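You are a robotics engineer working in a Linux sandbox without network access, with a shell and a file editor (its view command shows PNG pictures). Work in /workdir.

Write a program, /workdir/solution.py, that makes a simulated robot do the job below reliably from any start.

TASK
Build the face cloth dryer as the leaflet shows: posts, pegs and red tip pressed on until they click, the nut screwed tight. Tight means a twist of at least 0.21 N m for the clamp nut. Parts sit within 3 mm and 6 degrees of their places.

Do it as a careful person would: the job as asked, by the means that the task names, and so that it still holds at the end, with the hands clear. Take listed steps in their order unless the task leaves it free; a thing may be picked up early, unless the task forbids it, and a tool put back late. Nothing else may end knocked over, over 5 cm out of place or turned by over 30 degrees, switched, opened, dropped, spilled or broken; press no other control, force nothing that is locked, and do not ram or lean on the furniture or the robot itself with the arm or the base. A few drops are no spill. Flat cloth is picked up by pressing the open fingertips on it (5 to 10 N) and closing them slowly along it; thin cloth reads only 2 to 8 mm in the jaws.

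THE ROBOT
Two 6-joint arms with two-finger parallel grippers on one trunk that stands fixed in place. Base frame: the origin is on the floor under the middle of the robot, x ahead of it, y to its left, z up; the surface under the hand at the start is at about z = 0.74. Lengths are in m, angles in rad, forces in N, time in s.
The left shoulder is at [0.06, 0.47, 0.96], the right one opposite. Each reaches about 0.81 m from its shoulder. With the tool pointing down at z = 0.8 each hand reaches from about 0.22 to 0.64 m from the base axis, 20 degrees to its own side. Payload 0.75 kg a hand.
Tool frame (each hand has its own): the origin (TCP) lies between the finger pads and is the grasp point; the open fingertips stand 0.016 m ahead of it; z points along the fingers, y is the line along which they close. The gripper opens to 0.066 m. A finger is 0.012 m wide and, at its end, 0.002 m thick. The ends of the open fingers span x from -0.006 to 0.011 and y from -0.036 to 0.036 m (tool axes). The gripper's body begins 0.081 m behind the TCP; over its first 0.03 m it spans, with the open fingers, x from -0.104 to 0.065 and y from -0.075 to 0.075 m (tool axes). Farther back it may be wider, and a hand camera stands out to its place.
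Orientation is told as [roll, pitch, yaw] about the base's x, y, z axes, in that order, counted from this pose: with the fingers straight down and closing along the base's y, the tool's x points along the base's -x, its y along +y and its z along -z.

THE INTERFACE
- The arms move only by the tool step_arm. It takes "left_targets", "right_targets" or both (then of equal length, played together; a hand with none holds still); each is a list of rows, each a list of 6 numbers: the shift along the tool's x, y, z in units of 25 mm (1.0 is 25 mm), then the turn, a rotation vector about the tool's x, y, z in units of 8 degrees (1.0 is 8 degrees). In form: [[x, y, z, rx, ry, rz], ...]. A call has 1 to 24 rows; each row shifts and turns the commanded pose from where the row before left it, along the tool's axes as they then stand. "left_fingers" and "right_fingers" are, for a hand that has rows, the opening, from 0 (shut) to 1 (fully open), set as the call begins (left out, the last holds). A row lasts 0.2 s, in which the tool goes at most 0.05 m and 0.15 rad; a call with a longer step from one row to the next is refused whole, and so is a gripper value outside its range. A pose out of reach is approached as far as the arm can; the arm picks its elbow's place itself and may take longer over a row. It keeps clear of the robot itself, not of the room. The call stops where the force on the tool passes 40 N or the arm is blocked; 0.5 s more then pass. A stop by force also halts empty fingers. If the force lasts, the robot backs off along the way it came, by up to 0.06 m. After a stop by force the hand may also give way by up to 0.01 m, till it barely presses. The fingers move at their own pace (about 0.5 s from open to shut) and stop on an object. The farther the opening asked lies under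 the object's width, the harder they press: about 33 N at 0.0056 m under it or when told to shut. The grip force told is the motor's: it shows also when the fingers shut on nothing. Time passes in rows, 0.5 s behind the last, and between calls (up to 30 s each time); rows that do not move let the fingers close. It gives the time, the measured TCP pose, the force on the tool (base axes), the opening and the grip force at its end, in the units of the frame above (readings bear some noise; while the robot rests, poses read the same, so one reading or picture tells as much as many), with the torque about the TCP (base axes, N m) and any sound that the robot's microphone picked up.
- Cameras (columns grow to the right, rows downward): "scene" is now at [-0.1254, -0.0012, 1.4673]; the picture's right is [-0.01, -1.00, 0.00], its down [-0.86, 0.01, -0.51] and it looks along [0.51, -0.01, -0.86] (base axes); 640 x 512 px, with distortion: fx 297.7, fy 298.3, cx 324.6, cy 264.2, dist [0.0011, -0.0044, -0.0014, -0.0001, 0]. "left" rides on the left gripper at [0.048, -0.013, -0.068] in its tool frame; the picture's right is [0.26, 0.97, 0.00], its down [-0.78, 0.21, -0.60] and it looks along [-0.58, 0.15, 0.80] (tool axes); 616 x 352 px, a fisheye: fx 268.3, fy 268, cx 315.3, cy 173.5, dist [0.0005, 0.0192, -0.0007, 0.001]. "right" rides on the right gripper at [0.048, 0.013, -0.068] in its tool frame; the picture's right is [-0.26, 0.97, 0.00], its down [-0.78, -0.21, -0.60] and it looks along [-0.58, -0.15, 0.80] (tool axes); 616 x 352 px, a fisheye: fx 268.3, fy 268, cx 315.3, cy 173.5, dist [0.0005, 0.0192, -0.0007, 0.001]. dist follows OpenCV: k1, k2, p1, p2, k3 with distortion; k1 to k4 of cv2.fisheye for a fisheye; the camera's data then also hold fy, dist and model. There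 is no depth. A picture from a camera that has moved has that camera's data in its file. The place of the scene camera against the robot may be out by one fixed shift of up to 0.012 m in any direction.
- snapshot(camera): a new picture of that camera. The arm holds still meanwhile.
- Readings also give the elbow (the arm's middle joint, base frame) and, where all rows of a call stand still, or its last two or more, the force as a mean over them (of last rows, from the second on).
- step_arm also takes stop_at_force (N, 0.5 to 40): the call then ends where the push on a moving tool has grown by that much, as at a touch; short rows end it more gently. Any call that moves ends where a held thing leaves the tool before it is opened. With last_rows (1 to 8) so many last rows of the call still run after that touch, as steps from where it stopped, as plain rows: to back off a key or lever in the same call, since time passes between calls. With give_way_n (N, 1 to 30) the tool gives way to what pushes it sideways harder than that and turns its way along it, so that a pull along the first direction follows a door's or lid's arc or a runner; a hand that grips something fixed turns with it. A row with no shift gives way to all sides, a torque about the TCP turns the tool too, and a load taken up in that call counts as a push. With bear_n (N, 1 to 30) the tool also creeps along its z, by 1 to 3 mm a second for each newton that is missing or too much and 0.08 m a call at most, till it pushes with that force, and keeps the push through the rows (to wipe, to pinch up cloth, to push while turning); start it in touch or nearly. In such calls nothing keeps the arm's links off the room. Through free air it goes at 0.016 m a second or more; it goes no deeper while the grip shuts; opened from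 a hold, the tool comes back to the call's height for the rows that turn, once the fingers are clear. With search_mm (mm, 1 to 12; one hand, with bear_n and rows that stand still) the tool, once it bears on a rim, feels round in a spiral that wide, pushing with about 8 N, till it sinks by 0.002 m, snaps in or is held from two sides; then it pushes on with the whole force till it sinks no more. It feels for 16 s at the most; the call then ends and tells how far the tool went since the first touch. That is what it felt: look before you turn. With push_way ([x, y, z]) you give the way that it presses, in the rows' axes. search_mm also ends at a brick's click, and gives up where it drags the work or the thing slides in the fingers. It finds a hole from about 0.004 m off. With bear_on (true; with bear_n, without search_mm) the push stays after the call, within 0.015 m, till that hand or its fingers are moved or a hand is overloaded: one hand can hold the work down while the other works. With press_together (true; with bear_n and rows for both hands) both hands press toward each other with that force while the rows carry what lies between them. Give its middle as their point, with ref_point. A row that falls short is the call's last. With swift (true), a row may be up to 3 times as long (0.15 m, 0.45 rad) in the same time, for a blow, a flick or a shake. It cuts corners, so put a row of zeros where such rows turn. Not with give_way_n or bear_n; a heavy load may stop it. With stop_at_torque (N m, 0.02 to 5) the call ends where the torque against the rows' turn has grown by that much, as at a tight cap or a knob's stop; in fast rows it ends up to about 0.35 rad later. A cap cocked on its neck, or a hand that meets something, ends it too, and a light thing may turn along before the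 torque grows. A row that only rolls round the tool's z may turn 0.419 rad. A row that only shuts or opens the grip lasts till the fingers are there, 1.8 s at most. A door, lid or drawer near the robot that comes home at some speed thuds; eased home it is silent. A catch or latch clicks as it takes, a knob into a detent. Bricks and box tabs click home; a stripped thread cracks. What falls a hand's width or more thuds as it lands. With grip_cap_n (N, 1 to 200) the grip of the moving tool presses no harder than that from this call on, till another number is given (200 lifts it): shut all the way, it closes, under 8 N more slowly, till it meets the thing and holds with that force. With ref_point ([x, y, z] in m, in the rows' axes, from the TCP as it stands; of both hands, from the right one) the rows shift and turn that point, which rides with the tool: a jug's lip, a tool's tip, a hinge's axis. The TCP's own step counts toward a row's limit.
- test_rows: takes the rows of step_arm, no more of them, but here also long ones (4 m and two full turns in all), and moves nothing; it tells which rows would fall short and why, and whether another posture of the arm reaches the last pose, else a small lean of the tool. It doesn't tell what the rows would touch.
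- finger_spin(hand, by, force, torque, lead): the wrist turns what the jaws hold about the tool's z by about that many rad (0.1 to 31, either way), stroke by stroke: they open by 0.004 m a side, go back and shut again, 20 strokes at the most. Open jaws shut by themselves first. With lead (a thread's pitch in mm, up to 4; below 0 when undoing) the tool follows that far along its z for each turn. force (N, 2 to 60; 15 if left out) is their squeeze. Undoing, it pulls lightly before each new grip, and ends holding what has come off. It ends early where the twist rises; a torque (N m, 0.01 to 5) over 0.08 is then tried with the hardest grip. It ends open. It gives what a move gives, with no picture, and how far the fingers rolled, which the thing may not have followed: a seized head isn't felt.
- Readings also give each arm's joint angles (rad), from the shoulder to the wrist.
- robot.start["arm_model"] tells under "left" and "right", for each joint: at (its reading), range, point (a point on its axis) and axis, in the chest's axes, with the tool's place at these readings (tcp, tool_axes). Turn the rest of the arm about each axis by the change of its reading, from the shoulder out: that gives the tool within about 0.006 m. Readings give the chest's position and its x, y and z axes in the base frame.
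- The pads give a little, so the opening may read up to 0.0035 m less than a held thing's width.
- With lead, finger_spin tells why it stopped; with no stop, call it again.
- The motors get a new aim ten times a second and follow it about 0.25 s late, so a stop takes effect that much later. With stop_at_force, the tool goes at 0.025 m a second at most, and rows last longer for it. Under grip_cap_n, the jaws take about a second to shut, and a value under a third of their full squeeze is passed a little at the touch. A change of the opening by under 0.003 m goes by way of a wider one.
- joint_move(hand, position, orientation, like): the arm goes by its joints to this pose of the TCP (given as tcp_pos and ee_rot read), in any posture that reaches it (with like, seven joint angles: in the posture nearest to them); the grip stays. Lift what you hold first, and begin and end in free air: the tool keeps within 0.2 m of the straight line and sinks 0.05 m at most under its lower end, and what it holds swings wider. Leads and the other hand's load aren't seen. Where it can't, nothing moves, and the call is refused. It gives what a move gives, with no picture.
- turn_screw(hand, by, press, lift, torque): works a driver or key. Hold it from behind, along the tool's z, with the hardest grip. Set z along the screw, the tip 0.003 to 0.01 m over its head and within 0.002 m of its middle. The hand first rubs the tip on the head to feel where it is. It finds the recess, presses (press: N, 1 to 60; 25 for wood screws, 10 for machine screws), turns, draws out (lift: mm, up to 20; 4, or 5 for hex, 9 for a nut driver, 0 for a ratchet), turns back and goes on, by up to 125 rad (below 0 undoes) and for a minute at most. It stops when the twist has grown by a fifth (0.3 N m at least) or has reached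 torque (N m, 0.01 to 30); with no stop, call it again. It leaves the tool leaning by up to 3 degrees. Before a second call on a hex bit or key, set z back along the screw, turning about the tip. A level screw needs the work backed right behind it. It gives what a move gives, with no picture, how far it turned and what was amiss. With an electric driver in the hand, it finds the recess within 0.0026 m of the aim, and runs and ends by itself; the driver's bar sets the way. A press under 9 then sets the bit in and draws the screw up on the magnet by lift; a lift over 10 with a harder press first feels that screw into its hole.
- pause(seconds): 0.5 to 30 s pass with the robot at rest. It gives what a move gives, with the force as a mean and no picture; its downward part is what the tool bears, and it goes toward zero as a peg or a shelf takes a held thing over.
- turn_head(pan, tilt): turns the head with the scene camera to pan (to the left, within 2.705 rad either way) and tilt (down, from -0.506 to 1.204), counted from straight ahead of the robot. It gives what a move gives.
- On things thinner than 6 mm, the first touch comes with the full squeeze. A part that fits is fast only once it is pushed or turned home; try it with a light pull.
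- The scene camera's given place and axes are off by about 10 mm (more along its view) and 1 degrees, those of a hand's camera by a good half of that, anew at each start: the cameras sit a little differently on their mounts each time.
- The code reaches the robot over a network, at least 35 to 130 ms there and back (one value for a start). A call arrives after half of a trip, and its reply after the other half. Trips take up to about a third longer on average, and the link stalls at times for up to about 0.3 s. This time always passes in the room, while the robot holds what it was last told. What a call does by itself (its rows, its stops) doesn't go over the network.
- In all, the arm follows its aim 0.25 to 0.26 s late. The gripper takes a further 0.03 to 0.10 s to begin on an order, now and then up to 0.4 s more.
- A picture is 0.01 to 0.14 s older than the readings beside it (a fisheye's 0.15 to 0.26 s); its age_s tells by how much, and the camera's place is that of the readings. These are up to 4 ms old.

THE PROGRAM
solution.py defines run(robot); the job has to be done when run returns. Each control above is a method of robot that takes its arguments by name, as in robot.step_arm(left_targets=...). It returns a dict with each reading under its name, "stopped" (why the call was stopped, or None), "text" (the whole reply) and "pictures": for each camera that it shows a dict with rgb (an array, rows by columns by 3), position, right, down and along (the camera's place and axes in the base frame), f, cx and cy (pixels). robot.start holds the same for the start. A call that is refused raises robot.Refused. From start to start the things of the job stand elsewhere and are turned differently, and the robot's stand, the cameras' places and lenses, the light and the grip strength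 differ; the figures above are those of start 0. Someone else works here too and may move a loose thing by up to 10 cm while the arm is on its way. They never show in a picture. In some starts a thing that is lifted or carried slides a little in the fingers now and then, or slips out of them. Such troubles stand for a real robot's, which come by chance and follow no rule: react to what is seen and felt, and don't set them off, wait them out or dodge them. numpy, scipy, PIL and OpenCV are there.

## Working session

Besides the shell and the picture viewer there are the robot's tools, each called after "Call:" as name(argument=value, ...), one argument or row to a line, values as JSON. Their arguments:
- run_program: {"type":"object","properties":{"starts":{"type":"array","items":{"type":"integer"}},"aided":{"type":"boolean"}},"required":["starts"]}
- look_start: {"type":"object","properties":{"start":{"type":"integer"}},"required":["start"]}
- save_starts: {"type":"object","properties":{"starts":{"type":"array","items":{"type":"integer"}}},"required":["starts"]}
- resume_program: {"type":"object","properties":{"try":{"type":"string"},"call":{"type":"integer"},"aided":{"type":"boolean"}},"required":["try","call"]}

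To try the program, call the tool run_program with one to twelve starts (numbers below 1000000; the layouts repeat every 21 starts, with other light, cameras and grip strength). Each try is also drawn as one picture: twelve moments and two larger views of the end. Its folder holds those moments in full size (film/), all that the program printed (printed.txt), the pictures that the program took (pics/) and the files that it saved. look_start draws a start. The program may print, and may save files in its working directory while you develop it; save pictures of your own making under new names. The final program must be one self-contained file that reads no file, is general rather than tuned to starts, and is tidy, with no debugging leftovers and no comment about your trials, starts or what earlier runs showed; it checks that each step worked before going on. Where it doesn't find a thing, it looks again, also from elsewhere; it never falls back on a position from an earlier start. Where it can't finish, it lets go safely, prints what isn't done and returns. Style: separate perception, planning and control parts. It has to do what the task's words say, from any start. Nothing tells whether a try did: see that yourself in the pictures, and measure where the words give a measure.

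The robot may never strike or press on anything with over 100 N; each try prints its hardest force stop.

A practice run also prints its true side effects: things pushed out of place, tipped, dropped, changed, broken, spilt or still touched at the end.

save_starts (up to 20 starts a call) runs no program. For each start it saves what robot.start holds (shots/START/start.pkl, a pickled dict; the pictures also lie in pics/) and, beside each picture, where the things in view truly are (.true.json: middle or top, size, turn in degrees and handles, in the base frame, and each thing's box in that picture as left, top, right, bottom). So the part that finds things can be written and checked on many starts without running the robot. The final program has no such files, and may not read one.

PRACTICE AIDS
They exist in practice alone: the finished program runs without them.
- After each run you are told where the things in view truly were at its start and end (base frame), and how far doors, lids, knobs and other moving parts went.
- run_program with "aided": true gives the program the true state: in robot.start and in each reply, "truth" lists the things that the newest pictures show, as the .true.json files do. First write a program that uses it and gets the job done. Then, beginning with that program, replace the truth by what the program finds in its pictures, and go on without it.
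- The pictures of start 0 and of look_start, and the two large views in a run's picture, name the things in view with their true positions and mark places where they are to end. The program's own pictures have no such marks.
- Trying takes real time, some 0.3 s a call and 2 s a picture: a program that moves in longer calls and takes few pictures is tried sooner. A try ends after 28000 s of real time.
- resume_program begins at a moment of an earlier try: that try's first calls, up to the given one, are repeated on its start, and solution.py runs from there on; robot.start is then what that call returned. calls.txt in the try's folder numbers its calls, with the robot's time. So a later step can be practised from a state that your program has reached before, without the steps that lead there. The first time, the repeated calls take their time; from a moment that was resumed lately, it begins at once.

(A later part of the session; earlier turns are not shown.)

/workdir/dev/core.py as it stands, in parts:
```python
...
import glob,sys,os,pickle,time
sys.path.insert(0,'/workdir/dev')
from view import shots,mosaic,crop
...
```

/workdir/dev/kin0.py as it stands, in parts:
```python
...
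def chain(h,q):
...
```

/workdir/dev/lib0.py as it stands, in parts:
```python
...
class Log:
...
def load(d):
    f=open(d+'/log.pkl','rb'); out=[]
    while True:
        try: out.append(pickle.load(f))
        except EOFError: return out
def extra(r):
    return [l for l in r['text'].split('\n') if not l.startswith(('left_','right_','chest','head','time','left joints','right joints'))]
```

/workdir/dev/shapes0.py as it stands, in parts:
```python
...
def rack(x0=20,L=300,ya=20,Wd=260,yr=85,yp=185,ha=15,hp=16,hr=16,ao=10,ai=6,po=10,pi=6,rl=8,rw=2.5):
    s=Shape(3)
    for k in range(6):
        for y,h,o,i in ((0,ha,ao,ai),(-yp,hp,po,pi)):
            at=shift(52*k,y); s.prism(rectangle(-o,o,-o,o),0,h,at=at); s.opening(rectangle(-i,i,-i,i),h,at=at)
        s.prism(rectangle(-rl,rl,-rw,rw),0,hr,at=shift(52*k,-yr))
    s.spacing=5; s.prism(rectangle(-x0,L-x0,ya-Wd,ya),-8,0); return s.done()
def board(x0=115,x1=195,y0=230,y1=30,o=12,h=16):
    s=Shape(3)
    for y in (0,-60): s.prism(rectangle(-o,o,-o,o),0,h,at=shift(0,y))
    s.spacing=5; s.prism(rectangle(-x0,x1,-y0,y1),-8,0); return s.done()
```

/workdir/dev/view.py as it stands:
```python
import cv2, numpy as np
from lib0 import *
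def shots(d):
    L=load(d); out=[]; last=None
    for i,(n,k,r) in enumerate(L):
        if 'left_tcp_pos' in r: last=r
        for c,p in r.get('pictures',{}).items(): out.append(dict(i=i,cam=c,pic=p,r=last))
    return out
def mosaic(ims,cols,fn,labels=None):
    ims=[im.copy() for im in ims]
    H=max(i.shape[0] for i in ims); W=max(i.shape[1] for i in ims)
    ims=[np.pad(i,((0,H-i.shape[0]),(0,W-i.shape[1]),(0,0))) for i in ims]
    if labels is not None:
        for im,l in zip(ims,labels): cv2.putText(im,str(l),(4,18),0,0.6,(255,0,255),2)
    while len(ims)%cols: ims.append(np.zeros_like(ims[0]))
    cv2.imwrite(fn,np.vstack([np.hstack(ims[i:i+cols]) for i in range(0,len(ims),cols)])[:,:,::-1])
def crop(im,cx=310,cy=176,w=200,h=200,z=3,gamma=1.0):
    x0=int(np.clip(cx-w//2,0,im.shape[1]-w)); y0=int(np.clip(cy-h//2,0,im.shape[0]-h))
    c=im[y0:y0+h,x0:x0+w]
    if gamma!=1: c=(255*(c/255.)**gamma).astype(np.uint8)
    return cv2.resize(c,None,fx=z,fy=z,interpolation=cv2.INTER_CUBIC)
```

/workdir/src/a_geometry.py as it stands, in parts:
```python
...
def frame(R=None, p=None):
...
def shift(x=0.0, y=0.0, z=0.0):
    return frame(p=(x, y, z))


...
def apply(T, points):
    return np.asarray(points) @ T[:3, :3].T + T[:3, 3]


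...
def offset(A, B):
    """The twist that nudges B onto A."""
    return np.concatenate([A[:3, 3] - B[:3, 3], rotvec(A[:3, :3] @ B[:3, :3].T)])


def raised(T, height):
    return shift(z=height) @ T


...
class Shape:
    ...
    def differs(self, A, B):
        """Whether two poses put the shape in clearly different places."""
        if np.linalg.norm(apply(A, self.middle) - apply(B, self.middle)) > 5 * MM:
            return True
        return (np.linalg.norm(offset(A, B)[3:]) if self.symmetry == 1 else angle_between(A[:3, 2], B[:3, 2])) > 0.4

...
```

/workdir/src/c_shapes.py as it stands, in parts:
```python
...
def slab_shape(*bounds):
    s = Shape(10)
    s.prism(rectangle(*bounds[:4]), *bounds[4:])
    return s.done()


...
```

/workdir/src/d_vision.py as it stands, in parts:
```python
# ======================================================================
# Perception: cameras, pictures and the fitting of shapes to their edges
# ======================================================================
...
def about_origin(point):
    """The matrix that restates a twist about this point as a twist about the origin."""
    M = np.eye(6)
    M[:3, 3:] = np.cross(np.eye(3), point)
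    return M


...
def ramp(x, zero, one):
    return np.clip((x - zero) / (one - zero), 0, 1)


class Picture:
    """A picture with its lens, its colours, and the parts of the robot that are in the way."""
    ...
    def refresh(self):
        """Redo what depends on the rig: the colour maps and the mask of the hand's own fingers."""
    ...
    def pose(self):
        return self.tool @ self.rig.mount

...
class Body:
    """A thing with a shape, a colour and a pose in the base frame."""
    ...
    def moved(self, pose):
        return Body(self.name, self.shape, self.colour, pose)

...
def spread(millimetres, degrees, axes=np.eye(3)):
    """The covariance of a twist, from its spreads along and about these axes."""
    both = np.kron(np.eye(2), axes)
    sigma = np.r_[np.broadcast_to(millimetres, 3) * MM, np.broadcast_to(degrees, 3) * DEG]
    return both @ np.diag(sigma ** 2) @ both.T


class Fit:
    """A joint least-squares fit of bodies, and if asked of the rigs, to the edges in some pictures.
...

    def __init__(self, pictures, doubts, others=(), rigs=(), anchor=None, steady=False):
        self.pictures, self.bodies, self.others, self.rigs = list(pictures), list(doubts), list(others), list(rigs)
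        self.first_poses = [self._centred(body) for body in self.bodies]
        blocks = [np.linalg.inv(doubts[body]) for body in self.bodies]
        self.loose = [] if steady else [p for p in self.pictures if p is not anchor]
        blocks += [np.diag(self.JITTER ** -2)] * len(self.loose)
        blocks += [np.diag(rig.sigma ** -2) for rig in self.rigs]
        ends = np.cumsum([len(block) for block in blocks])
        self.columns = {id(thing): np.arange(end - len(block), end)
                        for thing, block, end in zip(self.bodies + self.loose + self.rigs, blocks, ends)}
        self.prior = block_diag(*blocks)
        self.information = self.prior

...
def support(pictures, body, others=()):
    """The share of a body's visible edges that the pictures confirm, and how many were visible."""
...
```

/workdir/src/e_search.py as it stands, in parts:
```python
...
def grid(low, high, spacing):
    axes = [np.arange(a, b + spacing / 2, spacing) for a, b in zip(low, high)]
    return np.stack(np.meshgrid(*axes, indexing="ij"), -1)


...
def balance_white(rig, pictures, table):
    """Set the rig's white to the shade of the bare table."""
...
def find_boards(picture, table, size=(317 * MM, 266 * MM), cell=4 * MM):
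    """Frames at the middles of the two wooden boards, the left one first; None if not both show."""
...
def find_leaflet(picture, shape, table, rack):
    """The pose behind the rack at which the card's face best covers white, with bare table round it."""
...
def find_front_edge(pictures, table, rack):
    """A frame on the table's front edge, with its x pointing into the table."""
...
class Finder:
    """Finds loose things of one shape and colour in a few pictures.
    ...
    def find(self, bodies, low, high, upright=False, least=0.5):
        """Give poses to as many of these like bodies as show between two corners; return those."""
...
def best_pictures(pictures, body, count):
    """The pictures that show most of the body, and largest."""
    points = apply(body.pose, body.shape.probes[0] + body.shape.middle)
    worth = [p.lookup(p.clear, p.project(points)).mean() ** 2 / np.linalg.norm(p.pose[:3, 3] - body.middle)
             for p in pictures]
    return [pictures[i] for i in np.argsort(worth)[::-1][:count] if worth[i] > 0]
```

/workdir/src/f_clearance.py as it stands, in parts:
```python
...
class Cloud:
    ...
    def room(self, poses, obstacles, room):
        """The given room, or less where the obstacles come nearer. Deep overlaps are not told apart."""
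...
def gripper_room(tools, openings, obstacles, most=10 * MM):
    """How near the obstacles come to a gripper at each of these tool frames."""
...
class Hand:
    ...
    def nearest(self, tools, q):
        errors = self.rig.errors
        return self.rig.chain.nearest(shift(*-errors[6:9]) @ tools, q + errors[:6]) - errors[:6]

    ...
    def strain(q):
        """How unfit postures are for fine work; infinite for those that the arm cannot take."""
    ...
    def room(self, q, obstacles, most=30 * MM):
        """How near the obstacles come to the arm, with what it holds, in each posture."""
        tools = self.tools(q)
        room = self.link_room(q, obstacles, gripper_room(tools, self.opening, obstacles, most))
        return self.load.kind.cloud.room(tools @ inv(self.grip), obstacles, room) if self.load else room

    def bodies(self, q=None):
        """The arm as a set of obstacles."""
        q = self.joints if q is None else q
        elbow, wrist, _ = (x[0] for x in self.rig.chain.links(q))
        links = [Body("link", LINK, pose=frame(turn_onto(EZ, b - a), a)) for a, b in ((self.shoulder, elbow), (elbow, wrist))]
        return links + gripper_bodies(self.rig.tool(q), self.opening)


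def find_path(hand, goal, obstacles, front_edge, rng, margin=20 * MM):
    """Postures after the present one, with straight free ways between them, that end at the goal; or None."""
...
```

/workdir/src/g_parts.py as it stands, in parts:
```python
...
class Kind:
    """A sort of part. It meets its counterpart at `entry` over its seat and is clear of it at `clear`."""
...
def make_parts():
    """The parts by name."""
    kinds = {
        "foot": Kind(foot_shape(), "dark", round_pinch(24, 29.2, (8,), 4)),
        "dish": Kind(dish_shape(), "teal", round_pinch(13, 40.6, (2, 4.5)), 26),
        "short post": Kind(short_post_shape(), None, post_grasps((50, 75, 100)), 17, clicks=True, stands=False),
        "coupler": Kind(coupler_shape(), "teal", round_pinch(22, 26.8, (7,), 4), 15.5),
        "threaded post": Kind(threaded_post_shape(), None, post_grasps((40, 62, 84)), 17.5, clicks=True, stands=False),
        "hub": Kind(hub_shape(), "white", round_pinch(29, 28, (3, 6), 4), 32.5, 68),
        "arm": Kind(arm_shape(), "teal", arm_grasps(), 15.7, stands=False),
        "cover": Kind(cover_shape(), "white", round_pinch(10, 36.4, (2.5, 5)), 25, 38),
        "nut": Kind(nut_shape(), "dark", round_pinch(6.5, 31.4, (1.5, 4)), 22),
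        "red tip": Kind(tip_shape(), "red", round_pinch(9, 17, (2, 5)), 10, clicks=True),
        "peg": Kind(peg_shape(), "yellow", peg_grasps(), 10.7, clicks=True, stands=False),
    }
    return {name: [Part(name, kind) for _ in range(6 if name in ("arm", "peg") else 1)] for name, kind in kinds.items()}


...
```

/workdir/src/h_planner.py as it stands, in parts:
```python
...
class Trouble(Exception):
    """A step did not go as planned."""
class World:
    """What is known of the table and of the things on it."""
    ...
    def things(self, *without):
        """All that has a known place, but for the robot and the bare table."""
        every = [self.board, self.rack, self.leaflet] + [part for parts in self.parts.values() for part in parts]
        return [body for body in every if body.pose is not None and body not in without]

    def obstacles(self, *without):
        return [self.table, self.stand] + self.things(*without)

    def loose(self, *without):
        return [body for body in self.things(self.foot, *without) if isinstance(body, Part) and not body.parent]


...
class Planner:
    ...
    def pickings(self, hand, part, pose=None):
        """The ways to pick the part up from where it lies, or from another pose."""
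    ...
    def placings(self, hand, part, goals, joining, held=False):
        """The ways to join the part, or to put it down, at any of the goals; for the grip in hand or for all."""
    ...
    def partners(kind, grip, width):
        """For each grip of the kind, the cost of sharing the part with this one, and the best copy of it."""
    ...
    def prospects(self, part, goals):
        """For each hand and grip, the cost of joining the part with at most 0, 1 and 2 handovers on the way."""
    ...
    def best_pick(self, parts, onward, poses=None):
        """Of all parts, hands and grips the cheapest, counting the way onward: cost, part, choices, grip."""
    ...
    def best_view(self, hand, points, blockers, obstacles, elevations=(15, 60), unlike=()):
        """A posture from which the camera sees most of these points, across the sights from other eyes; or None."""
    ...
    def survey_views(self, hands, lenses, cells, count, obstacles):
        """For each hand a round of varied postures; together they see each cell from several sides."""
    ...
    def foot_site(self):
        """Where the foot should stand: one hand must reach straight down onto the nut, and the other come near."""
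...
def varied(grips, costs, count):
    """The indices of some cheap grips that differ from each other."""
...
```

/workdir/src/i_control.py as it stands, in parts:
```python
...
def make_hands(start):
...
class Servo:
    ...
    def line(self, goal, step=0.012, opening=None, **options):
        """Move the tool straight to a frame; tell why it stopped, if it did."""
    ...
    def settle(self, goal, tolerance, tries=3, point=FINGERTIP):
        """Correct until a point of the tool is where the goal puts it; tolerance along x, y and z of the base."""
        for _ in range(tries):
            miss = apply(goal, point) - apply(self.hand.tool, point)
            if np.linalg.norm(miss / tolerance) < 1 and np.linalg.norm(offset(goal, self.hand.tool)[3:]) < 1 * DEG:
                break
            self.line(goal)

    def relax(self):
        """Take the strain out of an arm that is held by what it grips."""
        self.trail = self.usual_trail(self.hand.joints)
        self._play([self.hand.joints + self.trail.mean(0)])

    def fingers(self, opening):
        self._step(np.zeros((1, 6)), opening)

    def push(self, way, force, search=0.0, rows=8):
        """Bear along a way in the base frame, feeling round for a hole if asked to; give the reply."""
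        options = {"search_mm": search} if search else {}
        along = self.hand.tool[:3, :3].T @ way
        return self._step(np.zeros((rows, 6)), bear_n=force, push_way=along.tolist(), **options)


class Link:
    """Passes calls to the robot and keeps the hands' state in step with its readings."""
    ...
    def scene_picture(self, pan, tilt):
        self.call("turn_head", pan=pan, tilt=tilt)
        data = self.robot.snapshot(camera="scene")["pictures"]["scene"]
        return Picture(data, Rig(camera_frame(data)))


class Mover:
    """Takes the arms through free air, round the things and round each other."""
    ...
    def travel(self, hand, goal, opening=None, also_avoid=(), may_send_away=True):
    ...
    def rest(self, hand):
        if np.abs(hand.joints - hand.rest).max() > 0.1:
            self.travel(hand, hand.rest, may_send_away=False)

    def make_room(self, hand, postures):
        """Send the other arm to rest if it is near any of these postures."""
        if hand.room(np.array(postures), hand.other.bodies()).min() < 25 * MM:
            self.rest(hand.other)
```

```bash
cd /workdir && cat > src/j_scout.py <<'E'


# ======================================================================
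# Looking: taking pictures where they are needed, and keeping the world up to date
# ======================================================================

def held_doubt(hand):
    """How far a held part may lie from where it is thought to: it can slide on the pads and turn between them."""
    tool = hand.tool
    to_middle = about_origin(apply(tool, FINGERTIP) - hand.load.middle)
    return to_middle @ spread([3, 1, 3], [4, 8, 2.5], tool[:3, :3]) @ to_middle.T


class Scout:
    SURE = 0.45

    def __init__(self, link, world, planner, mover, rng):
        self.link, self.world, self.planner, self.mover, self.rng = link, world, planner, mover, rng
        self.lenses = {hand: Picture(link.robot.start["pictures"][hand.name], hand.rig, hand.joints, WIDE_OPEN)
                       for hand in world.hands}

    def _layer(self, height):
        """An obstacle that stands for all that may lie on the table unseen."""
        return Body("unseen", slab_shape(0, 700, -800, 800, -20, height), pose=self.world.table.pose)

    def _corners(self):
        world = self.world
        return (np.array([world.front_edge - 0.01, world.rack.middle[1] - 0.3]),
                np.array([world.rack.middle[0] + 0.25, world.board.middle[1] + 0.3]))

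    def survey(self):
        """Find the boards, learn the errors of both arms and their cameras, and find every part."""
        world = self.world
        for hand in world.hands:
            self.mover.travel(hand, hand.rest, WIDE_OPEN, [self._layer(150)], may_send_away=False)
        self._find_furniture()
        pictures = self._tour(*self._corners(), 14)
        self._calibrate(pictures)
        self._find(pictures, *self._corners())
        every = [body for body in world.things(world.leaflet) if body.colour]
        Fit(pictures, {body: spread(3, 5) if isinstance(body, Part) else spread([3, 3, 0.3], [0.1, 0.1, 1]) for body in every},
            world.things(*every), rigs=[hand.rig for hand in world.hands]).run((), (2, 1.5, 1.2))
        self.search_missing()

    def _find_furniture(self):
        world = self.world
        for pan, tilt in ((-0.1, 0.95), (-0.1, 0.8), (0.1, 1.05)):
            picture = self.link.scene_picture(pan, tilt)
            balance_white(picture.rig, [picture], world.height)
            middles = find_boards(picture, world.height)
            if middles:
                for body, middle in zip((world.board, world.rack), middles):
                    body.pose = middle @ shift(*-body.shape.middle[:2])
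                Fit([picture], {body: spread([12, 12, 0.5], [0.1, 0.1, 2]) for body in (world.board, world.rack)},
                    steady=True).run((8, 5, 3), (2, 1.5))
                world.leaflet.pose = find_leaflet(picture, world.leaflet.shape, world.height, world.rack.pose)
                world.front_edge = world.rack.pose[0, 3] - 0.09
                self._expect_posts()
                return
        raise Trouble("the two boards are not to be seen")

    def _expect_posts(self):
        for name, y in (("short post", 0.0), ("threaded post", -60 * MM)):
            self.world.parts[name][0].pose = self.world.board.pose @ frame(rz(np.pi / 2), (0, y, 0))

    def _tour(self, low, high, count):
        """Pictures of a stretch of the table, from the hands that hold nothing."""
        world, unseen = self.world, [self._layer(55)]
        hands = [hand for hand in world.hands if not hand.load]
        cells = grid([*low, world.height], [*high, world.height], max(np.max(high - low) / 45, 0.01)).reshape(-1, 3)
        pictures = []
        for hand, postures in self.planner.survey_views(hands, self.lenses, cells, count, world.obstacles() + unseen).items():
            for q in postures:
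                try:
                    self.mover.make_room(hand, [q])
                    self.mover.travel(hand, q, WIDE_OPEN, unseen)
                    pictures.append(self.link.picture(hand))
                except Trouble as trouble:
                    print("a view is left out:", trouble)
            if postures:
                self.mover.rest(hand)
        return pictures

    def _calibrate(self, pictures):
        """Fit the rigs to the fingers and the boards, then the other fixed things to the pictures."""
        world, rigs = self.world, [hand.rig for hand in self.world.hands]
        for rig in rigs:
            own = [picture for picture in pictures if picture.rig is rig]
            balance_white(rig, own, world.height)
            Fit(own[:4], {}, rigs=[rig], steady=True).run((40, 25, 15, 8), (4, 3, 2))
            for picture in own:
                picture.refresh()
            balance_white(rig, own, world.height)
        boards = {body: spread([15, 15, 0.3], [0.1, 0.1, 2]) for body in (world.board, world.rack)}
        Fit(pictures, boards, rigs=rigs).run((50, 35, 20, 12, 8, 5), (4, 3, 2, 1.5, 1.2))
        if world.leaflet.pose is not None:
            Fit(pictures, {world.leaflet: spread([20, 20, 0.5], [0.1, 0.1, 3])}, steady=True).run((25, 15, 8, 4), (3, 2))
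        world.table.pose = find_front_edge(pictures, world.height, world.rack.pose)
        world.front_edge = world.table.pose[0, 3]
        self._expect_posts()
        for name in ("short post", "threaded post"):
            post = world.parts[name][0]
            Fit(best_pictures(pictures, post, 5), {post: spread([1.5, 1.5, 0.7], [1, 1, 2])}, world.things(post)).run()
        for lens in self.lenses.values():
            lens.refresh()

    def _find(self, pictures, low, high):
        """Look for all parts that have no known place."""
        world = self.world
        finder = Finder(pictures, world.things(), world.height, self.rng)
        for name in ("foot", "dish", "hub", "cover", "coupler", "red tip", "nut", "peg", "arm"):
            missing = [part for part in world.parts[name] if part.pose is None]
            if missing:
                near = np.maximum(low, [world.front_edge + 0.01, -9]) if missing[0].colour == "dark" else low
                finder.find(missing, near, high, upright=missing[0].kind.stands)

    def missing(self):
        return [part for parts in self.world.parts.values() for part in parts if part.pose is None]

    def search_missing(self, near=None):
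        """Look for lost parts round a place, then all over the table, from new viewpoints each time."""
        low, high = self._corners()
        stretches = [(low, high, 12)] * 2
        if near is not None:
            stretches.insert(0, (np.maximum(low, near[:2] - 0.14), np.minimum(high, near[:2] + 0.14), 5))
        for low, high, count in stretches:
            if self.missing() and (high > low).all():
                self._find(self._tour(low, high, count), low, high)

    def measure(self, pictures, doubts, far=10):
        """Fit bodies to the pictures, exactly so in the first one's frame; tell how well each is confirmed."""
        others = self.world.things(*doubts)
        fit = Fit(pictures, doubts, others, anchor=pictures[0], jitter=3)
        fit.run((far, 0.6 * far, 4), (4, 3, 2, 1.5, 1.2))
        return [support(pictures, body, self.world.things(body))[0] for body in doubts]

    def watch(self, hand, points, acting, postures):
        """Bring a hand to where it sees these points, clear of the acting hand in all those postures."""
        world = self.world
        sweep = [body for q in postures for body in acting.bodies(q)]
        blockers = acting.bodies(postures[0]) + [body for body in world.things(acting.load) if body.middle[2] > 0.8]
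        eye = (acting.rig.tool(postures[0]) @ acting.rig.mount)[:3, 3]
        q = self.planner.best_view(hand, points, blockers, world.obstacles() + sweep, (10, 55), [eye])
        try:
            if q is not None:
                self.mover.travel(hand, q, WIDE_OPEN, may_send_away=False)
        except Trouble:
            return False
        return q is not None
E
cat > src/k_task.py <<'E'


# ======================================================================
# The job
# ======================================================================

def note(*words):
    print(*words)


class Builder:
    ATTEMPTS = 6

    def __init__(self, robot):
        self.rng = np.random.default_rng(0)
        self.world = World(make_hands(robot.start))
        self.link = Link(robot, self.world.hands)
        self.planner = Planner(self.world, self.rng)
        self.mover = Mover(self.link, self.world, self.rng)
        self.scout = Scout(self.link, self.world, self.planner, self.mover, self.rng)
        self.servos = self.mover.servos

    # ---- taking, handing over and putting down

    def close_on(self, hand, part, grip, width, gap):
        """Bring the open fingers from where they hover onto a grip and shut them."""
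        servo, goal = self.servos[hand], part.pose @ grip
        servo.line(goal @ shift(z=-14 * MM), opening=width + 2 * gap)
        servo.settle(goal @ shift(z=-11 * MM), np.array([1.2, 1.2, 3]) * MM, 2)
        servo.line(goal, step=5 * MM)
        servo.settle(goal, np.array([1.8, 1.8, 1.3]) * MM, 2)
        x, y, z = (inv(goal) @ hand.tool)[:3, 3]
        servo.fingers(0)
        note("  grip", part.name, hand.name, "miss", np.round([x / MM, y / MM, z / MM], 1), "width %.1f/%.1f" % (hand.opening / MM, width / MM))
        if not -5 * MM < hand.opening - width < 3.5 * MM:
            servo.fingers(width + 2 * gap)
            servo.line(hand.tool @ shift(z=-self.planner.HOVER))
            part.failures += 1
            raise Trouble(f"the fingers missed the {part.name}")
        hand.load, hand.grip, hand.width = part, grip @ shift(x, 0, z), width

    def let_go(self, hand, gap=Kind.GAP):
        servo, hand.load = self.servos[hand], None
        servo.fingers(hand.width + 2 * gap)
        servo.line(hand.tool @ shift(z=-self.planner.BACK - 5 * MM))

    def check_load(self, hand):
        if hand.load and hand.opening < hand.width - 6 * MM:
            part, hand.load = hand.load, None
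            place, part.pose = part.middle, None
            self.scout.search_missing(place)
            raise Trouble(f"the {part.name} slipped out")

    def take(self, part, choices, i):
        """Close on a part that lies on the table; False if it was not where it had been seen."""
        hand, kind = choices.hand, part.kind
        part.pose = expected = choices.poses[i]
        hover = expected @ kind.grips[i] @ shift(z=-self.planner.HOVER)
        q, narrow = hand.nearest(hover, choices.postures[i]), kind.widths[i] + 2 * choices.gaps[i]
        roomy = gripper_room(hover[None], WIDE_OPEN, self.world.obstacles())[0] > 7 * MM
        self.mover.make_room(hand, [q, choices.postures[i]])
        self.mover.travel(hand, q, WIDE_OPEN if roomy else narrow)
        share, = self.scout.measure([self.link.picture(hand)], {part: spread([3, 3, 1], [3, 3, 4])})
        note("  look", part.name, "%.2f" % share, np.round(offset(part.pose, expected) / ([MM] * 3 + [DEG] * 3), 1))
        if share < self.scout.SURE and part.colour:
            part.pose = None
            self.scout.search_missing(apply(expected, part.shape.middle))
            return False
        if part.shape.differs(part.pose, expected):
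            return False
        self.close_on(hand, part, kind.grips[i], kind.widths[i], choices.gaps[i])
        return True

    def pick(self, part, choices, i):
        if not self.take(part, choices, i):
            return None
        hand = choices.hand
        self.servos[hand].line(raised(hand.tool, self.planner.LIFT + 3 * MM))
        self.check_load(hand)
        return hand

    def put_down(self, hand, spots):
        """Put the held part on the first of these spots that the hand can reach."""
        part, servo = hand.load, self.servos[hand]
        for poses in spots:
            choice = self.planner.placings(hand, part, poses, joining=False, held=True)
            if np.isfinite(choice.costs[0]):
                break
        else:
            raise Trouble(f"there is no place for the {part.name}")
        q = hand.nearest(raised(choice.poses[0], self.planner.LIFT) @ hand.grip, choice.postures[0])
        self.mover.make_room(hand, [q, choice.postures[0]])
        self.mover.travel(hand, q)
        self.check_load(hand)
        servo.line(raised(choice.poses[0], 7 * MM) @ hand.grip)
        servo.line(raised(choice.poses[0], -2 * MM) @ hand.grip, step=3 * MM)
        rested = shift(*(part.middle - apply(choice.poses[0], part.shape.middle)) * [1, 1, 0]) @ choice.poses[0]
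        self.let_go(hand, choice.gaps[0])
        part.pose = rested

    def hand_over(self, giver, costs, copies):
        """Pass the held part to the other hand, in the cheapest of its grips that both arms can meet for."""
        part, taker = giver.load, giver.other
        kind = part.kind
        for i in varied(kind.grips, costs, 8):
            grip = kind.shape.copies[copies[i]] @ kind.grips[i]
            meeting = self.planner.meeting(giver, grip)
            if meeting:
                break
        else:
            raise Trouble(f"the hands cannot meet to pass the {part.name}")
        self.mover.make_room(giver, [meeting[0]])
        self.mover.travel(giver, meeting[0])
        self.check_load(giver)
        hover = taker.nearest(part.pose @ grip @ shift(z=-self.planner.HOVER), meeting[1])
        self.mover.travel(taker, hover, 50 * MM, may_send_away=False)
        pictures = [self.link.picture(taker), self.link.picture(giver)]
        before = part.pose
        share, = self.scout.measure(pictures, {part: held_doubt(giver) + spread(1.5, 0.5)}, far=18)
        note("  meet", part.name, "%.2f" % share, np.round(offset(part.pose, before) / ([MM] * 3 + [DEG] * 3), 1))
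        giver.grip = inv(part.pose) @ giver.tool
        self.close_on(taker, part, grip, kind.widths[i], kind.GAP)
        self.let_go(giver)
        self.check_load(taker)
        return taker

    def ferry_spots(self, part, onward):
        """Free places, best first, from which a hand can take the part on to its seat; and what that costs."""
        hands = [hand for hand in self.world.hands if np.isfinite(onward[hand]).any()]
        receiver = min(hands, key=lambda hand: onward[hand].min())

        def rate(places):
            far = [np.linalg.norm((places - hand.shoulder)[:, :2], axis=1) for hand in (receiver, receiver.other)]
            near_part = np.linalg.norm((part.middle - receiver.shoulder)[:2]) < 0.7
            return 3 * ramp(far[0], 0.48, 0.75) ** 2 + (0.2 if near_part else 2) * ramp(far[1], 0.5, 0.75) ** 2

        spots = self.planner.spots(part, rate, 6)
        costs = [self.planner.best_pick([part], onward, poses[:1])[0] for poses in spots]
        return [(costs[i], spots[i]) for i in np.argsort(costs) if np.isfinite(costs[i])]

    def fetch(self, parts, places):
        """Get one of these like parts into a hand, in a grip that is fit for joining it at one of the places."""
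        planner, kind = self.planner, parts[0].kind
        goals = [parent.pose @ seat for parent, seat in places]
        levels = planner.prospects(parts[0], goals)
        hand, handovers = next((hand for hand in self.world.hands if hand.load), None), 0
        for _ in range(10):
            if not hand:
                known = [part for part in parts if part.pose is not None and not part.parent]
                if not known:
                    raise Trouble(f"no {parts[0].name} is to be found")
                cost, part, choices, i = planner.best_pick(known, levels[-1])
                note(" pick", parts[0].name, "%.2f" % cost, choices and choices.hand.name,
                     [[round(float(level[h].min()), 2) for h in self.world.hands] for level in levels])
                if kind.stands and cost > planner.REGRASP + 0.5:
                    if self.ferry(known[0], levels[0], cost):
                        continue
                if not np.isfinite(cost):
                    raise Trouble(f"there is no way to take the {parts[0].name}")
                hand, handovers = self.pick(part, choices, i), 0
                continue
            direct = planner.placings(hand, hand.load, goals, joining=True, held=True).costs[0]
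            if kind.stands:
                return hand
            costs, copies = planner.partners(kind, hand.grip, hand.width)
            costs = costs + planner.HANDOVER + kind.weakness + levels[1 if handovers % 3 == 0 else 0][hand.other]
            note("  direct %.2f handover %.2f" % (direct, costs.min()))
            if np.isfinite(direct) and direct <= costs.min() + 0.2:
                return hand
            hand, handovers = self.hand_over(hand, costs, copies), handovers + 1
        raise Trouble(f"the {parts[0].name} could not be brought into a good grip")

    def ferry(self, part, onward, direct_cost):
        """Move a part to where it is easier to take, if that is worth it."""
        for cost, poses in self.ferry_spots(part, onward):
            ends = {hand: self.planner.placings(hand, part, poses, joining=False).costs for hand in self.world.hands}
            first, _, choices, i = self.planner.best_pick([part], ends)
            note("  ferry %.2f + %.2f" % (first, cost))
            if 0.5 * first + self.planner.REGRASP + cost < direct_cost:
                hand = self.pick(part, choices, i)
                if hand:
                    self.put_down(hand, [poses])
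                return True
        return False

    def relocate(self, part, keep_off):
        """Move a loose part out of the way."""
        spots = self.planner.spots(part, lambda places: 3 * np.linalg.norm(places - part.middle, axis=1), 5, keep_off)
        for poses in spots:
            ends = {hand: self.planner.placings(hand, part, poses, joining=False).costs for hand in self.world.hands}
            cost, _, choices, i = self.planner.best_pick([part], ends)
            if np.isfinite(cost):
                hand = self.pick(part, choices, i)
                if hand:
                    self.put_down(hand, [poses] + spots)
                return
        raise Trouble(f"the {part.name} cannot be moved out of the way")

    # ---- the foot

    def place_foot(self):
        """Slide the foot to where both hands can work on it, once the way is clear."""
        world, foot = self.world, self.world.foot
        site = self.planner.foot_site()
        note("site", site, "from", foot.pose[:3, 3])
        for _ in range(16):
            way = site - foot.pose[:3, 3] * [1, 1, 0] - EZ * site[2]
            if np.linalg.norm(way) < 8 * MM:
                return
            lane = [foot.moved(shift(*way * share) @ foot.pose) for share in np.linspace(0.1, 1, 10)]
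            blocking = [part for part in world.loose() if part.kind.cloud.room(part.pose[None], lane, 9 * MM)[0] < 8 * MM]
            if blocking:
                part = min(blocking, key=lambda part: part.failures)
                self.relocate(part, lane + [Body("", slab_shape(-150, 150, -150, 150, 0, 30), pose=lane[-1].pose)])
            else:
                self.slide_foot(way)
        raise Trouble("the foot could not be brought to its place")

    def slide_foot(self, way):
        foot, best = self.world.foot, (np.inf,)
        for hand in self.world.hands:
            choices = self.planner.pickings(hand, foot)
            ends = shift(*way) @ choices.poses @ foot.kind.grips
            costs = choices.costs + hand.strain(hand.nearest(ends, choices.postures)) + foot.kind.flaws
            costs += np.where(gripper_room(ends, WIDE_OPEN, self.world.obstacles(foot)) > 5 * MM, 0, np.inf)
            best = min(best, (costs.min(), choices, costs.argmin()), key=lambda option: option[0])
        if not np.isfinite(best[0]):
            raise Trouble("no hand can slide the foot")
        if not self.take(foot, *best[1:]):
            return
        hand = best[1].hand
        servo, goal, level = self.servos[hand], shift(*way) @ hand.tool, foot.pose
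        try:
            servo.line(goal)
            servo.settle(goal, np.array([4, 4, 20]) * MM, 6)
            servo.relax()
        finally:
            self.let_go(hand, 8 * MM)
            foot.pose = shift(*(foot.pose[:2, 3] - level[:2, 3])) @ level
        share, = self.scout.measure([self.link.picture(hand)], {foot: spread([5, 5, 0.5], [0.2, 0.2, 12])}, far=20)
        note("  foot %.2f" % share, foot.pose[:3, 3])

    # ---- joining

    def look_at_joint(self, hand, parent, watched):
        """Measure the held part and its counterpart against each other."""
        part = hand.load
        pictures = [self.link.picture(hand)] + ([self.link.picture(hand.other)] if watched else [])
        before = part.pose, parent.pose
        shares = self.scout.measure(pictures, {part: held_doubt(hand), parent: spread([2, 2, 1], [0.7, 0.7, 3])}, far=16)
        hand.grip = inv(part.pose) @ hand.tool
        note("  joint", np.round(shares, 2), *(np.round(offset(b.pose, old) / ([MM] * 3 + [DEG] * 3), 1) for b, old in zip((part, parent), before)))
        return shares

    def join(self, hand, places):
        """Put the held part on its seat at one of the places; give that place."""
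        part, servo = hand.load, self.servos[hand]
        kind = part.kind
        choice = self.planner.placings(hand, part, [parent.pose @ seat for parent, seat in places], joining=True, held=True)
        if not np.isfinite(choice.costs[0]):
            raise Trouble(f"the {part.name} cannot be joined in this grip")
        place = places[choice.which[0]]
        parent, seat = place[0], inv(place[0].pose) @ choice.poses[0]

        def tool_at(lift):
            return parent.pose @ seat @ shift(z=lift) @ hand.grip

        def astray():
            return offset(inv(parent.pose @ seat) @ part.pose, np.eye(4))

        postures = [hand.nearest(T, choice.postures[0]) for T in
                    (tool_at(kind.entry), tool_at(0), tool_at(0) @ shift(z=-self.planner.BACK), tool_at(kind.clear + 20 * MM))]
        self.mover.make_room(hand, postures)
        self.mover.travel(hand, postures[-1])
        self.check_load(hand)
        points = apply(parent.pose @ seat, grid([-0.006, -0.006, 0.004], [0.006, 0.006, kind.entry + 0.016], 0.012).reshape(-1, 3))
        watched = self.scout.watch(hand.other, points, hand, postures)
        self.look_at_joint(hand, parent, watched)
        if kind.clear > kind.entry:
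            servo.line(tool_at(kind.clear + 7 * MM))
            servo.settle(tool_at(kind.clear + 4 * MM), np.array([1, 1, 3]) * MM, 3, apply(inv(hand.grip), np.zeros(3)))
        for attempt in range(3):
            servo.line(tool_at(kind.entry + 8 * MM))
            self.look_at_joint(hand, parent, watched)
            servo.line(tool_at(kind.entry + 5 * MM))
            servo.settle(tool_at(kind.entry + 3 * MM), np.array([0.7, 0.7, 2.5]) * MM, 3, apply(inv(hand.grip), np.zeros(3)))
            note("  before", np.round(astray() / ([MM] * 3 + [DEG] * 3), 1))
            reply = servo.push(-parent.pose[:3, 2], 20 if kind.clicks else 10, search=4)
            note("  after ", np.round(astray() / ([MM] * 3 + [DEG] * 3), 1), "%.0fs" % reply["time"], extra(reply))
            if astray()[2] < kind.entry - 3 * MM:
                break
        self.look_at_joint(hand, parent, watched)
        note("  seen  ", np.round(astray() / ([MM] * 3 + [DEG] * 3), 1))
        self.let_go(hand, choice.gaps[0])
        part.parent, part.seat = parent, seat
        pictures = [self.link.picture(hand)] + ([self.link.picture(hand.other)] if watched else [])
        shares = self.scout.measure(pictures, {part: spread([2, 2, 4], [2, 2, 4]), parent: spread([2, 2, 1], [0.7, 0.7, 3])})
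        note("  final ", np.round(astray() / ([MM] * 3 + [DEG] * 3), 1), np.round(shares, 2), part.pose[:3, 3])
        return place

    def add(self, name, places):
        """Join one more part of this name; give the place that it took."""
        for _ in range(self.ATTEMPTS):
            try:
                return self.join(self.fetch(self.world.parts[name], places), places)
            except Trouble as trouble:
                print("trying again:", trouble)
        raise Trouble(f"the {name} could not be joined")
E
python3 - <<'E'
def sub(f,a,b):
    s=open(f).read(); assert s.count(a)==1,(f,a,s.count(a)); open(f,'w').write(s.replace(a,b))
V='/workdir/src/d_vision.py'
sub(V,"anchor=None, steady=False):","anchor=None, steady=False, jitter=1):")
sub(V,"np.diag(self.JITTER ** -2)","np.diag((jitter * self.JITTER) ** -2)")
E
cat > dev/harness.py <<'E'
"""dev: runs the Builder with logging, checkpoints and resume"""
import sys; sys.path.insert(0,'/workdir/dev')
import os; os.environ['OPENBLAS_NUM_THREADS']='1'
import core, traceback
from core import *
cv2.setNumThreads(1)
class Counter(Log):
    n=0
    def __getattr__(s,name):
        f=Log.__getattr__(s,name)
        def g(**k):
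            s.n+=1; return f(**k)
        return g
def state(B):
    W=B.world; parts=[p for ps in W.parts.values() for p in ps]
    return dict(parts=[(p.name,p.pose,parts.index(p.parent) if p.parent else None,p.seat,p.failures) for p in parts],
        fix=[b.pose for b in (W.table,W.board,W.rack,W.leaflet)],edge=W.front_edge,
        hands=[(h.rig.nominal_mount,h.rig.chain.shoulder,h.rig.errors,h.rig.white,parts.index(h.load) if h.load else None,h.grip,h.width,B.servos[h].aim,B.servos[h].aim_known,h.joints,h.opening) for h in W.hands])
def restore(B,S):
    W=B.world; parts=[p for ps in W.parts.values() for p in ps]
    for p,(n,T,par,seat,f) in zip(parts,S['parts']): p.pose,p.parent,p.seat,p.failures=T,None if par is None else parts[par],seat,f
    for b,T in zip((W.table,W.board,W.rack,W.leaflet),S['fix']): b.pose=T
    W.front_edge=S['edge']
    for h,x in zip(W.hands,S['hands']):
        h.rig.nominal_mount,h.rig.chain.shoulder,h.rig.errors,h.rig.white,l,h.grip,h.width,B.servos[h].aim,B.servos[h].aim_known,h.joints,h.opening=x; h.load=None if l is None else parts[l]
        B.scout.lenses[h].refresh()
class Fake:
    Refused=Exception
    def __init__(s,start): s.start=start
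def offline(d,tag):
    S=pickle.load(open(f'{d}/ck_{tag}.pkl','rb')); B=Builder(Fake(S['start'])); restore(B,S); return B
def begin(robot,ck=None):
    robot=Counter(robot); out=open('notes.txt','w',buffering=1)
    core.note=lambda *w:print('[%d %.0fs %.0fc]'%(robot.n,robot.last['time'],time.process_time()),*w,file=out)
    core.print=lambda *w,**k:(core.note('!!',*w),print(*w))
    S=ck and pickle.load(open(ck,'rb'))
    if S: robot.start=S['start']; robot.n=S['n']
    B=Builder(robot)
    if S: restore(B,S)
    def save(tag): pickle.dump(dict(state(B),start=robot.start,n=robot.n),open(f'ck_{tag}.pkl','wb')); core.note('CHECK',tag)
    B.save=save; fits=open('fits.pkl','wb'); m=B.scout.measure
    def measure(pictures,doubts,**k):
        before=state(B); r=m(pictures,doubts,**k); parts=[p for ps in B.world.parts.values() for p in ps]
        pickle.dump(dict(n=robot.n,before=before,after=state(B),doubts={parts.index(b):c for b,c in doubts.items()},k=k,pics=[([h.rig for h in B.world.hands].index(p.rig),p.joints_read,p.opening,p.jitter) for p in pictures],r=r),fits); fits.flush(); return r
    B.scout.measure=measure
    return B
def open_places(B,name):
    n,par,seats=next(s for s in STEPS if s[0]==name); W=B.world
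    return [(p,s) for p in W.parts[par] for s in seats if not any(c.parent is p and np.linalg.norm(c.seat[:3,3]-s[:3,3])<.004 for c in W.parts[name])]
E
cat > solution.py <<'E'
import sys; sys.path.insert(0,'/workdir/dev')
from harness import *
def run(robot):
    B=begin(robot)
    B.scout.survey(); B.save('survey')
    for b in B.world.things(): core.note(b.name,b.middle*1000,b.pose[2,:3].round(2))
E
```

```text
(no output)
```

```bash
cd /workdir/dev && cat > t23.py <<'E'
from harness import *
st=pickle.load(open('../shots/0/start.pkl','rb')); B=Builder(Fake(st)); W=B.world
F=pickle.load(open('found0.pkl','rb'))
W.rack.pose=shift(.379,-.257,.748); W.board.pose=F[1][1]; W.leaflet.pose=shift(.708,-.316,.742); W.front_edge=.295; W.table.pose=shift(.295,0,.74); B.scout._expect_posts()
t=time.time()
for h in W.hands: print(find_path(h,h.rest,W.obstacles()+[B.scout._layer(150)]+h.other.bodies(),.295,B.rng),time.time()-t); h.joints=h.rest
lo,hi=B.scout._corners(); cells=grid([*lo,.74],[*hi,.74],.025).reshape(-1,3)
V=B.planner.survey_views(W.hands,B.scout.lenses,cells,14,W.obstacles()+[B.scout._layer(55)]); print(time.time()-t)
for h,Q in V.items():
    for q in Q:
        p=find_path(h,q,W.obstacles()+[B.scout._layer(55)]+h.other.bodies(),.295,B.rng); h.joints=q; print(h.name,q,h.tool[:3,3],p and len(p),'%.1f'%(time.time()-t))
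    h.joints=h.rest
k={}
for n,T in F[2:]:
    n={'tip':'red tip'}.get(n,n); p=W.parts[n][k.get(n,0)]; k[n]=k.get(n,0)+1; p.pose=T
W.parts['hub'][0].pose=shift(.659,.112,.748); W.parts['cover'][0].pose=shift(.463,.146,.748); W.parts['nut'][0].pose=shift(.355,.391,.74); W.parts['red tip'][0].pose=shift(.565,.12,.748)
site=B.planner.foot_site(); print(site)
for ps in W.parts.values():
    for p in ps:
        t=time.time(); c=[B.planner.pickings(h,p) for h in W.hands]; print(p.name,[(round(float(x.costs.min()),2),int(np.isfinite(x.costs).sum())) for x in c],'%.2fs'%(time.time()-t))
W.foot.pose=shift(*site)
for name,par,seats in STEPS:
    places=[(p,s) for p in W.parts[par] for s in seats]; t=time.time(); L=B.planner.prospects(W.parts[name][0],[p.pose@s for p,s in places])
    r=B.planner.best_pick(W.parts[name],L[-1])
    print(name,[[round(float(l[h].min()),2) for h in W.hands] for l in L],'pick %.2f'%r[0],r[2] and r[2].hand.name,'%.1fs'%(time.time()-t))
    for q,(p,s) in zip(W.parts[name],places): q.pose,q.parent=p.pose@s,p
E
python3 t23.py 2>&1 | tail -70
```

```text
[array([ 0.15, -0.75,  1.9 ,  0.  ,  1.3 ,  0.  ])] 0.010830402374267578
[array([-0.15, -0.75,  1.9 ,  0.  ,  1.3 ,  0.  ])] 0.019476890563964844
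0.13053250312805176
left [-0.139  0.667  1.054  0.317  1.609  0.771] [0.557 0.463 0.928] 1 0.1
left [ 0.006  0.301  1.848 -0.16   0.852  1.821] [0.486 0.448 0.869] 1 0.2
left [-0.476  0.671  1.105  0.34   1.641  1.933] [0.512 0.311 0.916] 1 0.2
left [-1.302  0.949  0.78   1.008  1.344  1.917] [ 0.379 -0.067  0.93 ] 2 0.2
left [-0.929  0.867  0.896 -0.005  1.491 -0.975] [0.382 0.038 0.853] 1 0.2
left [-0.751  0.551  1.523 -0.13   0.527 -2.134] [0.47  0.069 0.869] 1 0.2
left [ 0.097  0.725  1.199 -0.474  1.148 -2.713] [0.611 0.44  0.861] 2 0.3
right [-0.006  0.265  1.694  0.191  1.061  0.638] [ 0.499 -0.44   0.925] 1 0.3
right [0.677 0.465 1.476 0.001 1.264 0.413] [ 0.414 -0.185  0.894] 1 0.3
right [ 0.312  0.379  1.92   1.008  1.199 -0.498] [ 0.372 -0.205  0.895] 1 0.3
right [-0.204  0.148  2.012  0.035  0.85  -1.897] [ 0.432 -0.542  0.883] 1 0.3
right [ 0.513  0.611  1.441 -0.861  0.928 -2.289] [ 0.594 -0.308  0.885] 1 0.3
right [ 0.581  0.304  1.722 -0.023  1.103  2.462] [ 0.412 -0.244  0.897] 1 0.3
right [-0.517  0.772  1.146  0.621  1.162  2.686] [ 0.598 -0.653  0.865] 1 0.3
[ 0.387 -0.111  0.74 ]
foot [(1.16, 2), (0.16, 21)] 0.05s
dish [(0.11, 12), (inf, 0)] 0.11s
short post [(0.01, 30), (inf, 0)] 0.07s
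coupler [(0.01, 44), (0.02, 39)] 0.18s
threaded post [(0.12, 11), (inf, 0)] 0.04s
hub [(0.34, 15), (inf, 0)] 0.03s
arm [(inf, 0), (inf, 0)] 0.02s
arm [(inf, 0), (0.19, 27)] 0.05s
arm [(inf, 0), (0.08, 24)] 0.05s
arm [(inf, 0), (0.07, 95)] 0.07s
arm [(inf, 0), (0.08, 48)] 0.05s
arm [(inf, 0), (0.2, 20)] 0.05s
cover [(0.0, 13), (inf, 0)] 0.15s
nut [(0.04, 17), (inf, 0)] 0.13s
red tip [(0.02, 18), (inf, 0)] 0.11s
peg [(inf, 0), (inf, 0)] 0.01s
peg [(inf, 0), (inf, 0)] 0.00s
peg [(inf, 0), (0.37, 18)] 0.04s
peg [(inf, 0), (0.45, 37)] 0.06s
peg [(inf, 0), (0.71, 13)] 0.04s
peg [(inf, 0), (0.03, 24)] 0.04s
dish [[0.26, 0.0]] pick 0.61 left 0.2s
short post [[0.35, 0.18], [0.35, 0.18], [0.35, 0.18]] pick 0.48 left 0.3s
coupler [[0.06, 0.0]] pick 0.04 right 0.3s
threaded post [[0.28, 0.27], [0.28, 0.27], [0.28, 0.27]] pick 0.44 left 0.2s
hub [[0.15, 0.02]] pick 0.71 left 0.1s
arm [[1.42, 0.32], [1.42, 0.32], [1.42, 0.32]] pick 1.72 right 2.2s
cover [[0.16, 0.07]] pick 0.34 left 0.2s
nut [[0.51, 0.23]] pick 1.05 left 0.3s
red tip [[0.32, 0.1]] pick 0.72 left 0.3s
peg [[0.04, 0.02], [0.04, 0.02], [0.04, 0.02]] pick 0.95 right 1.1s
```

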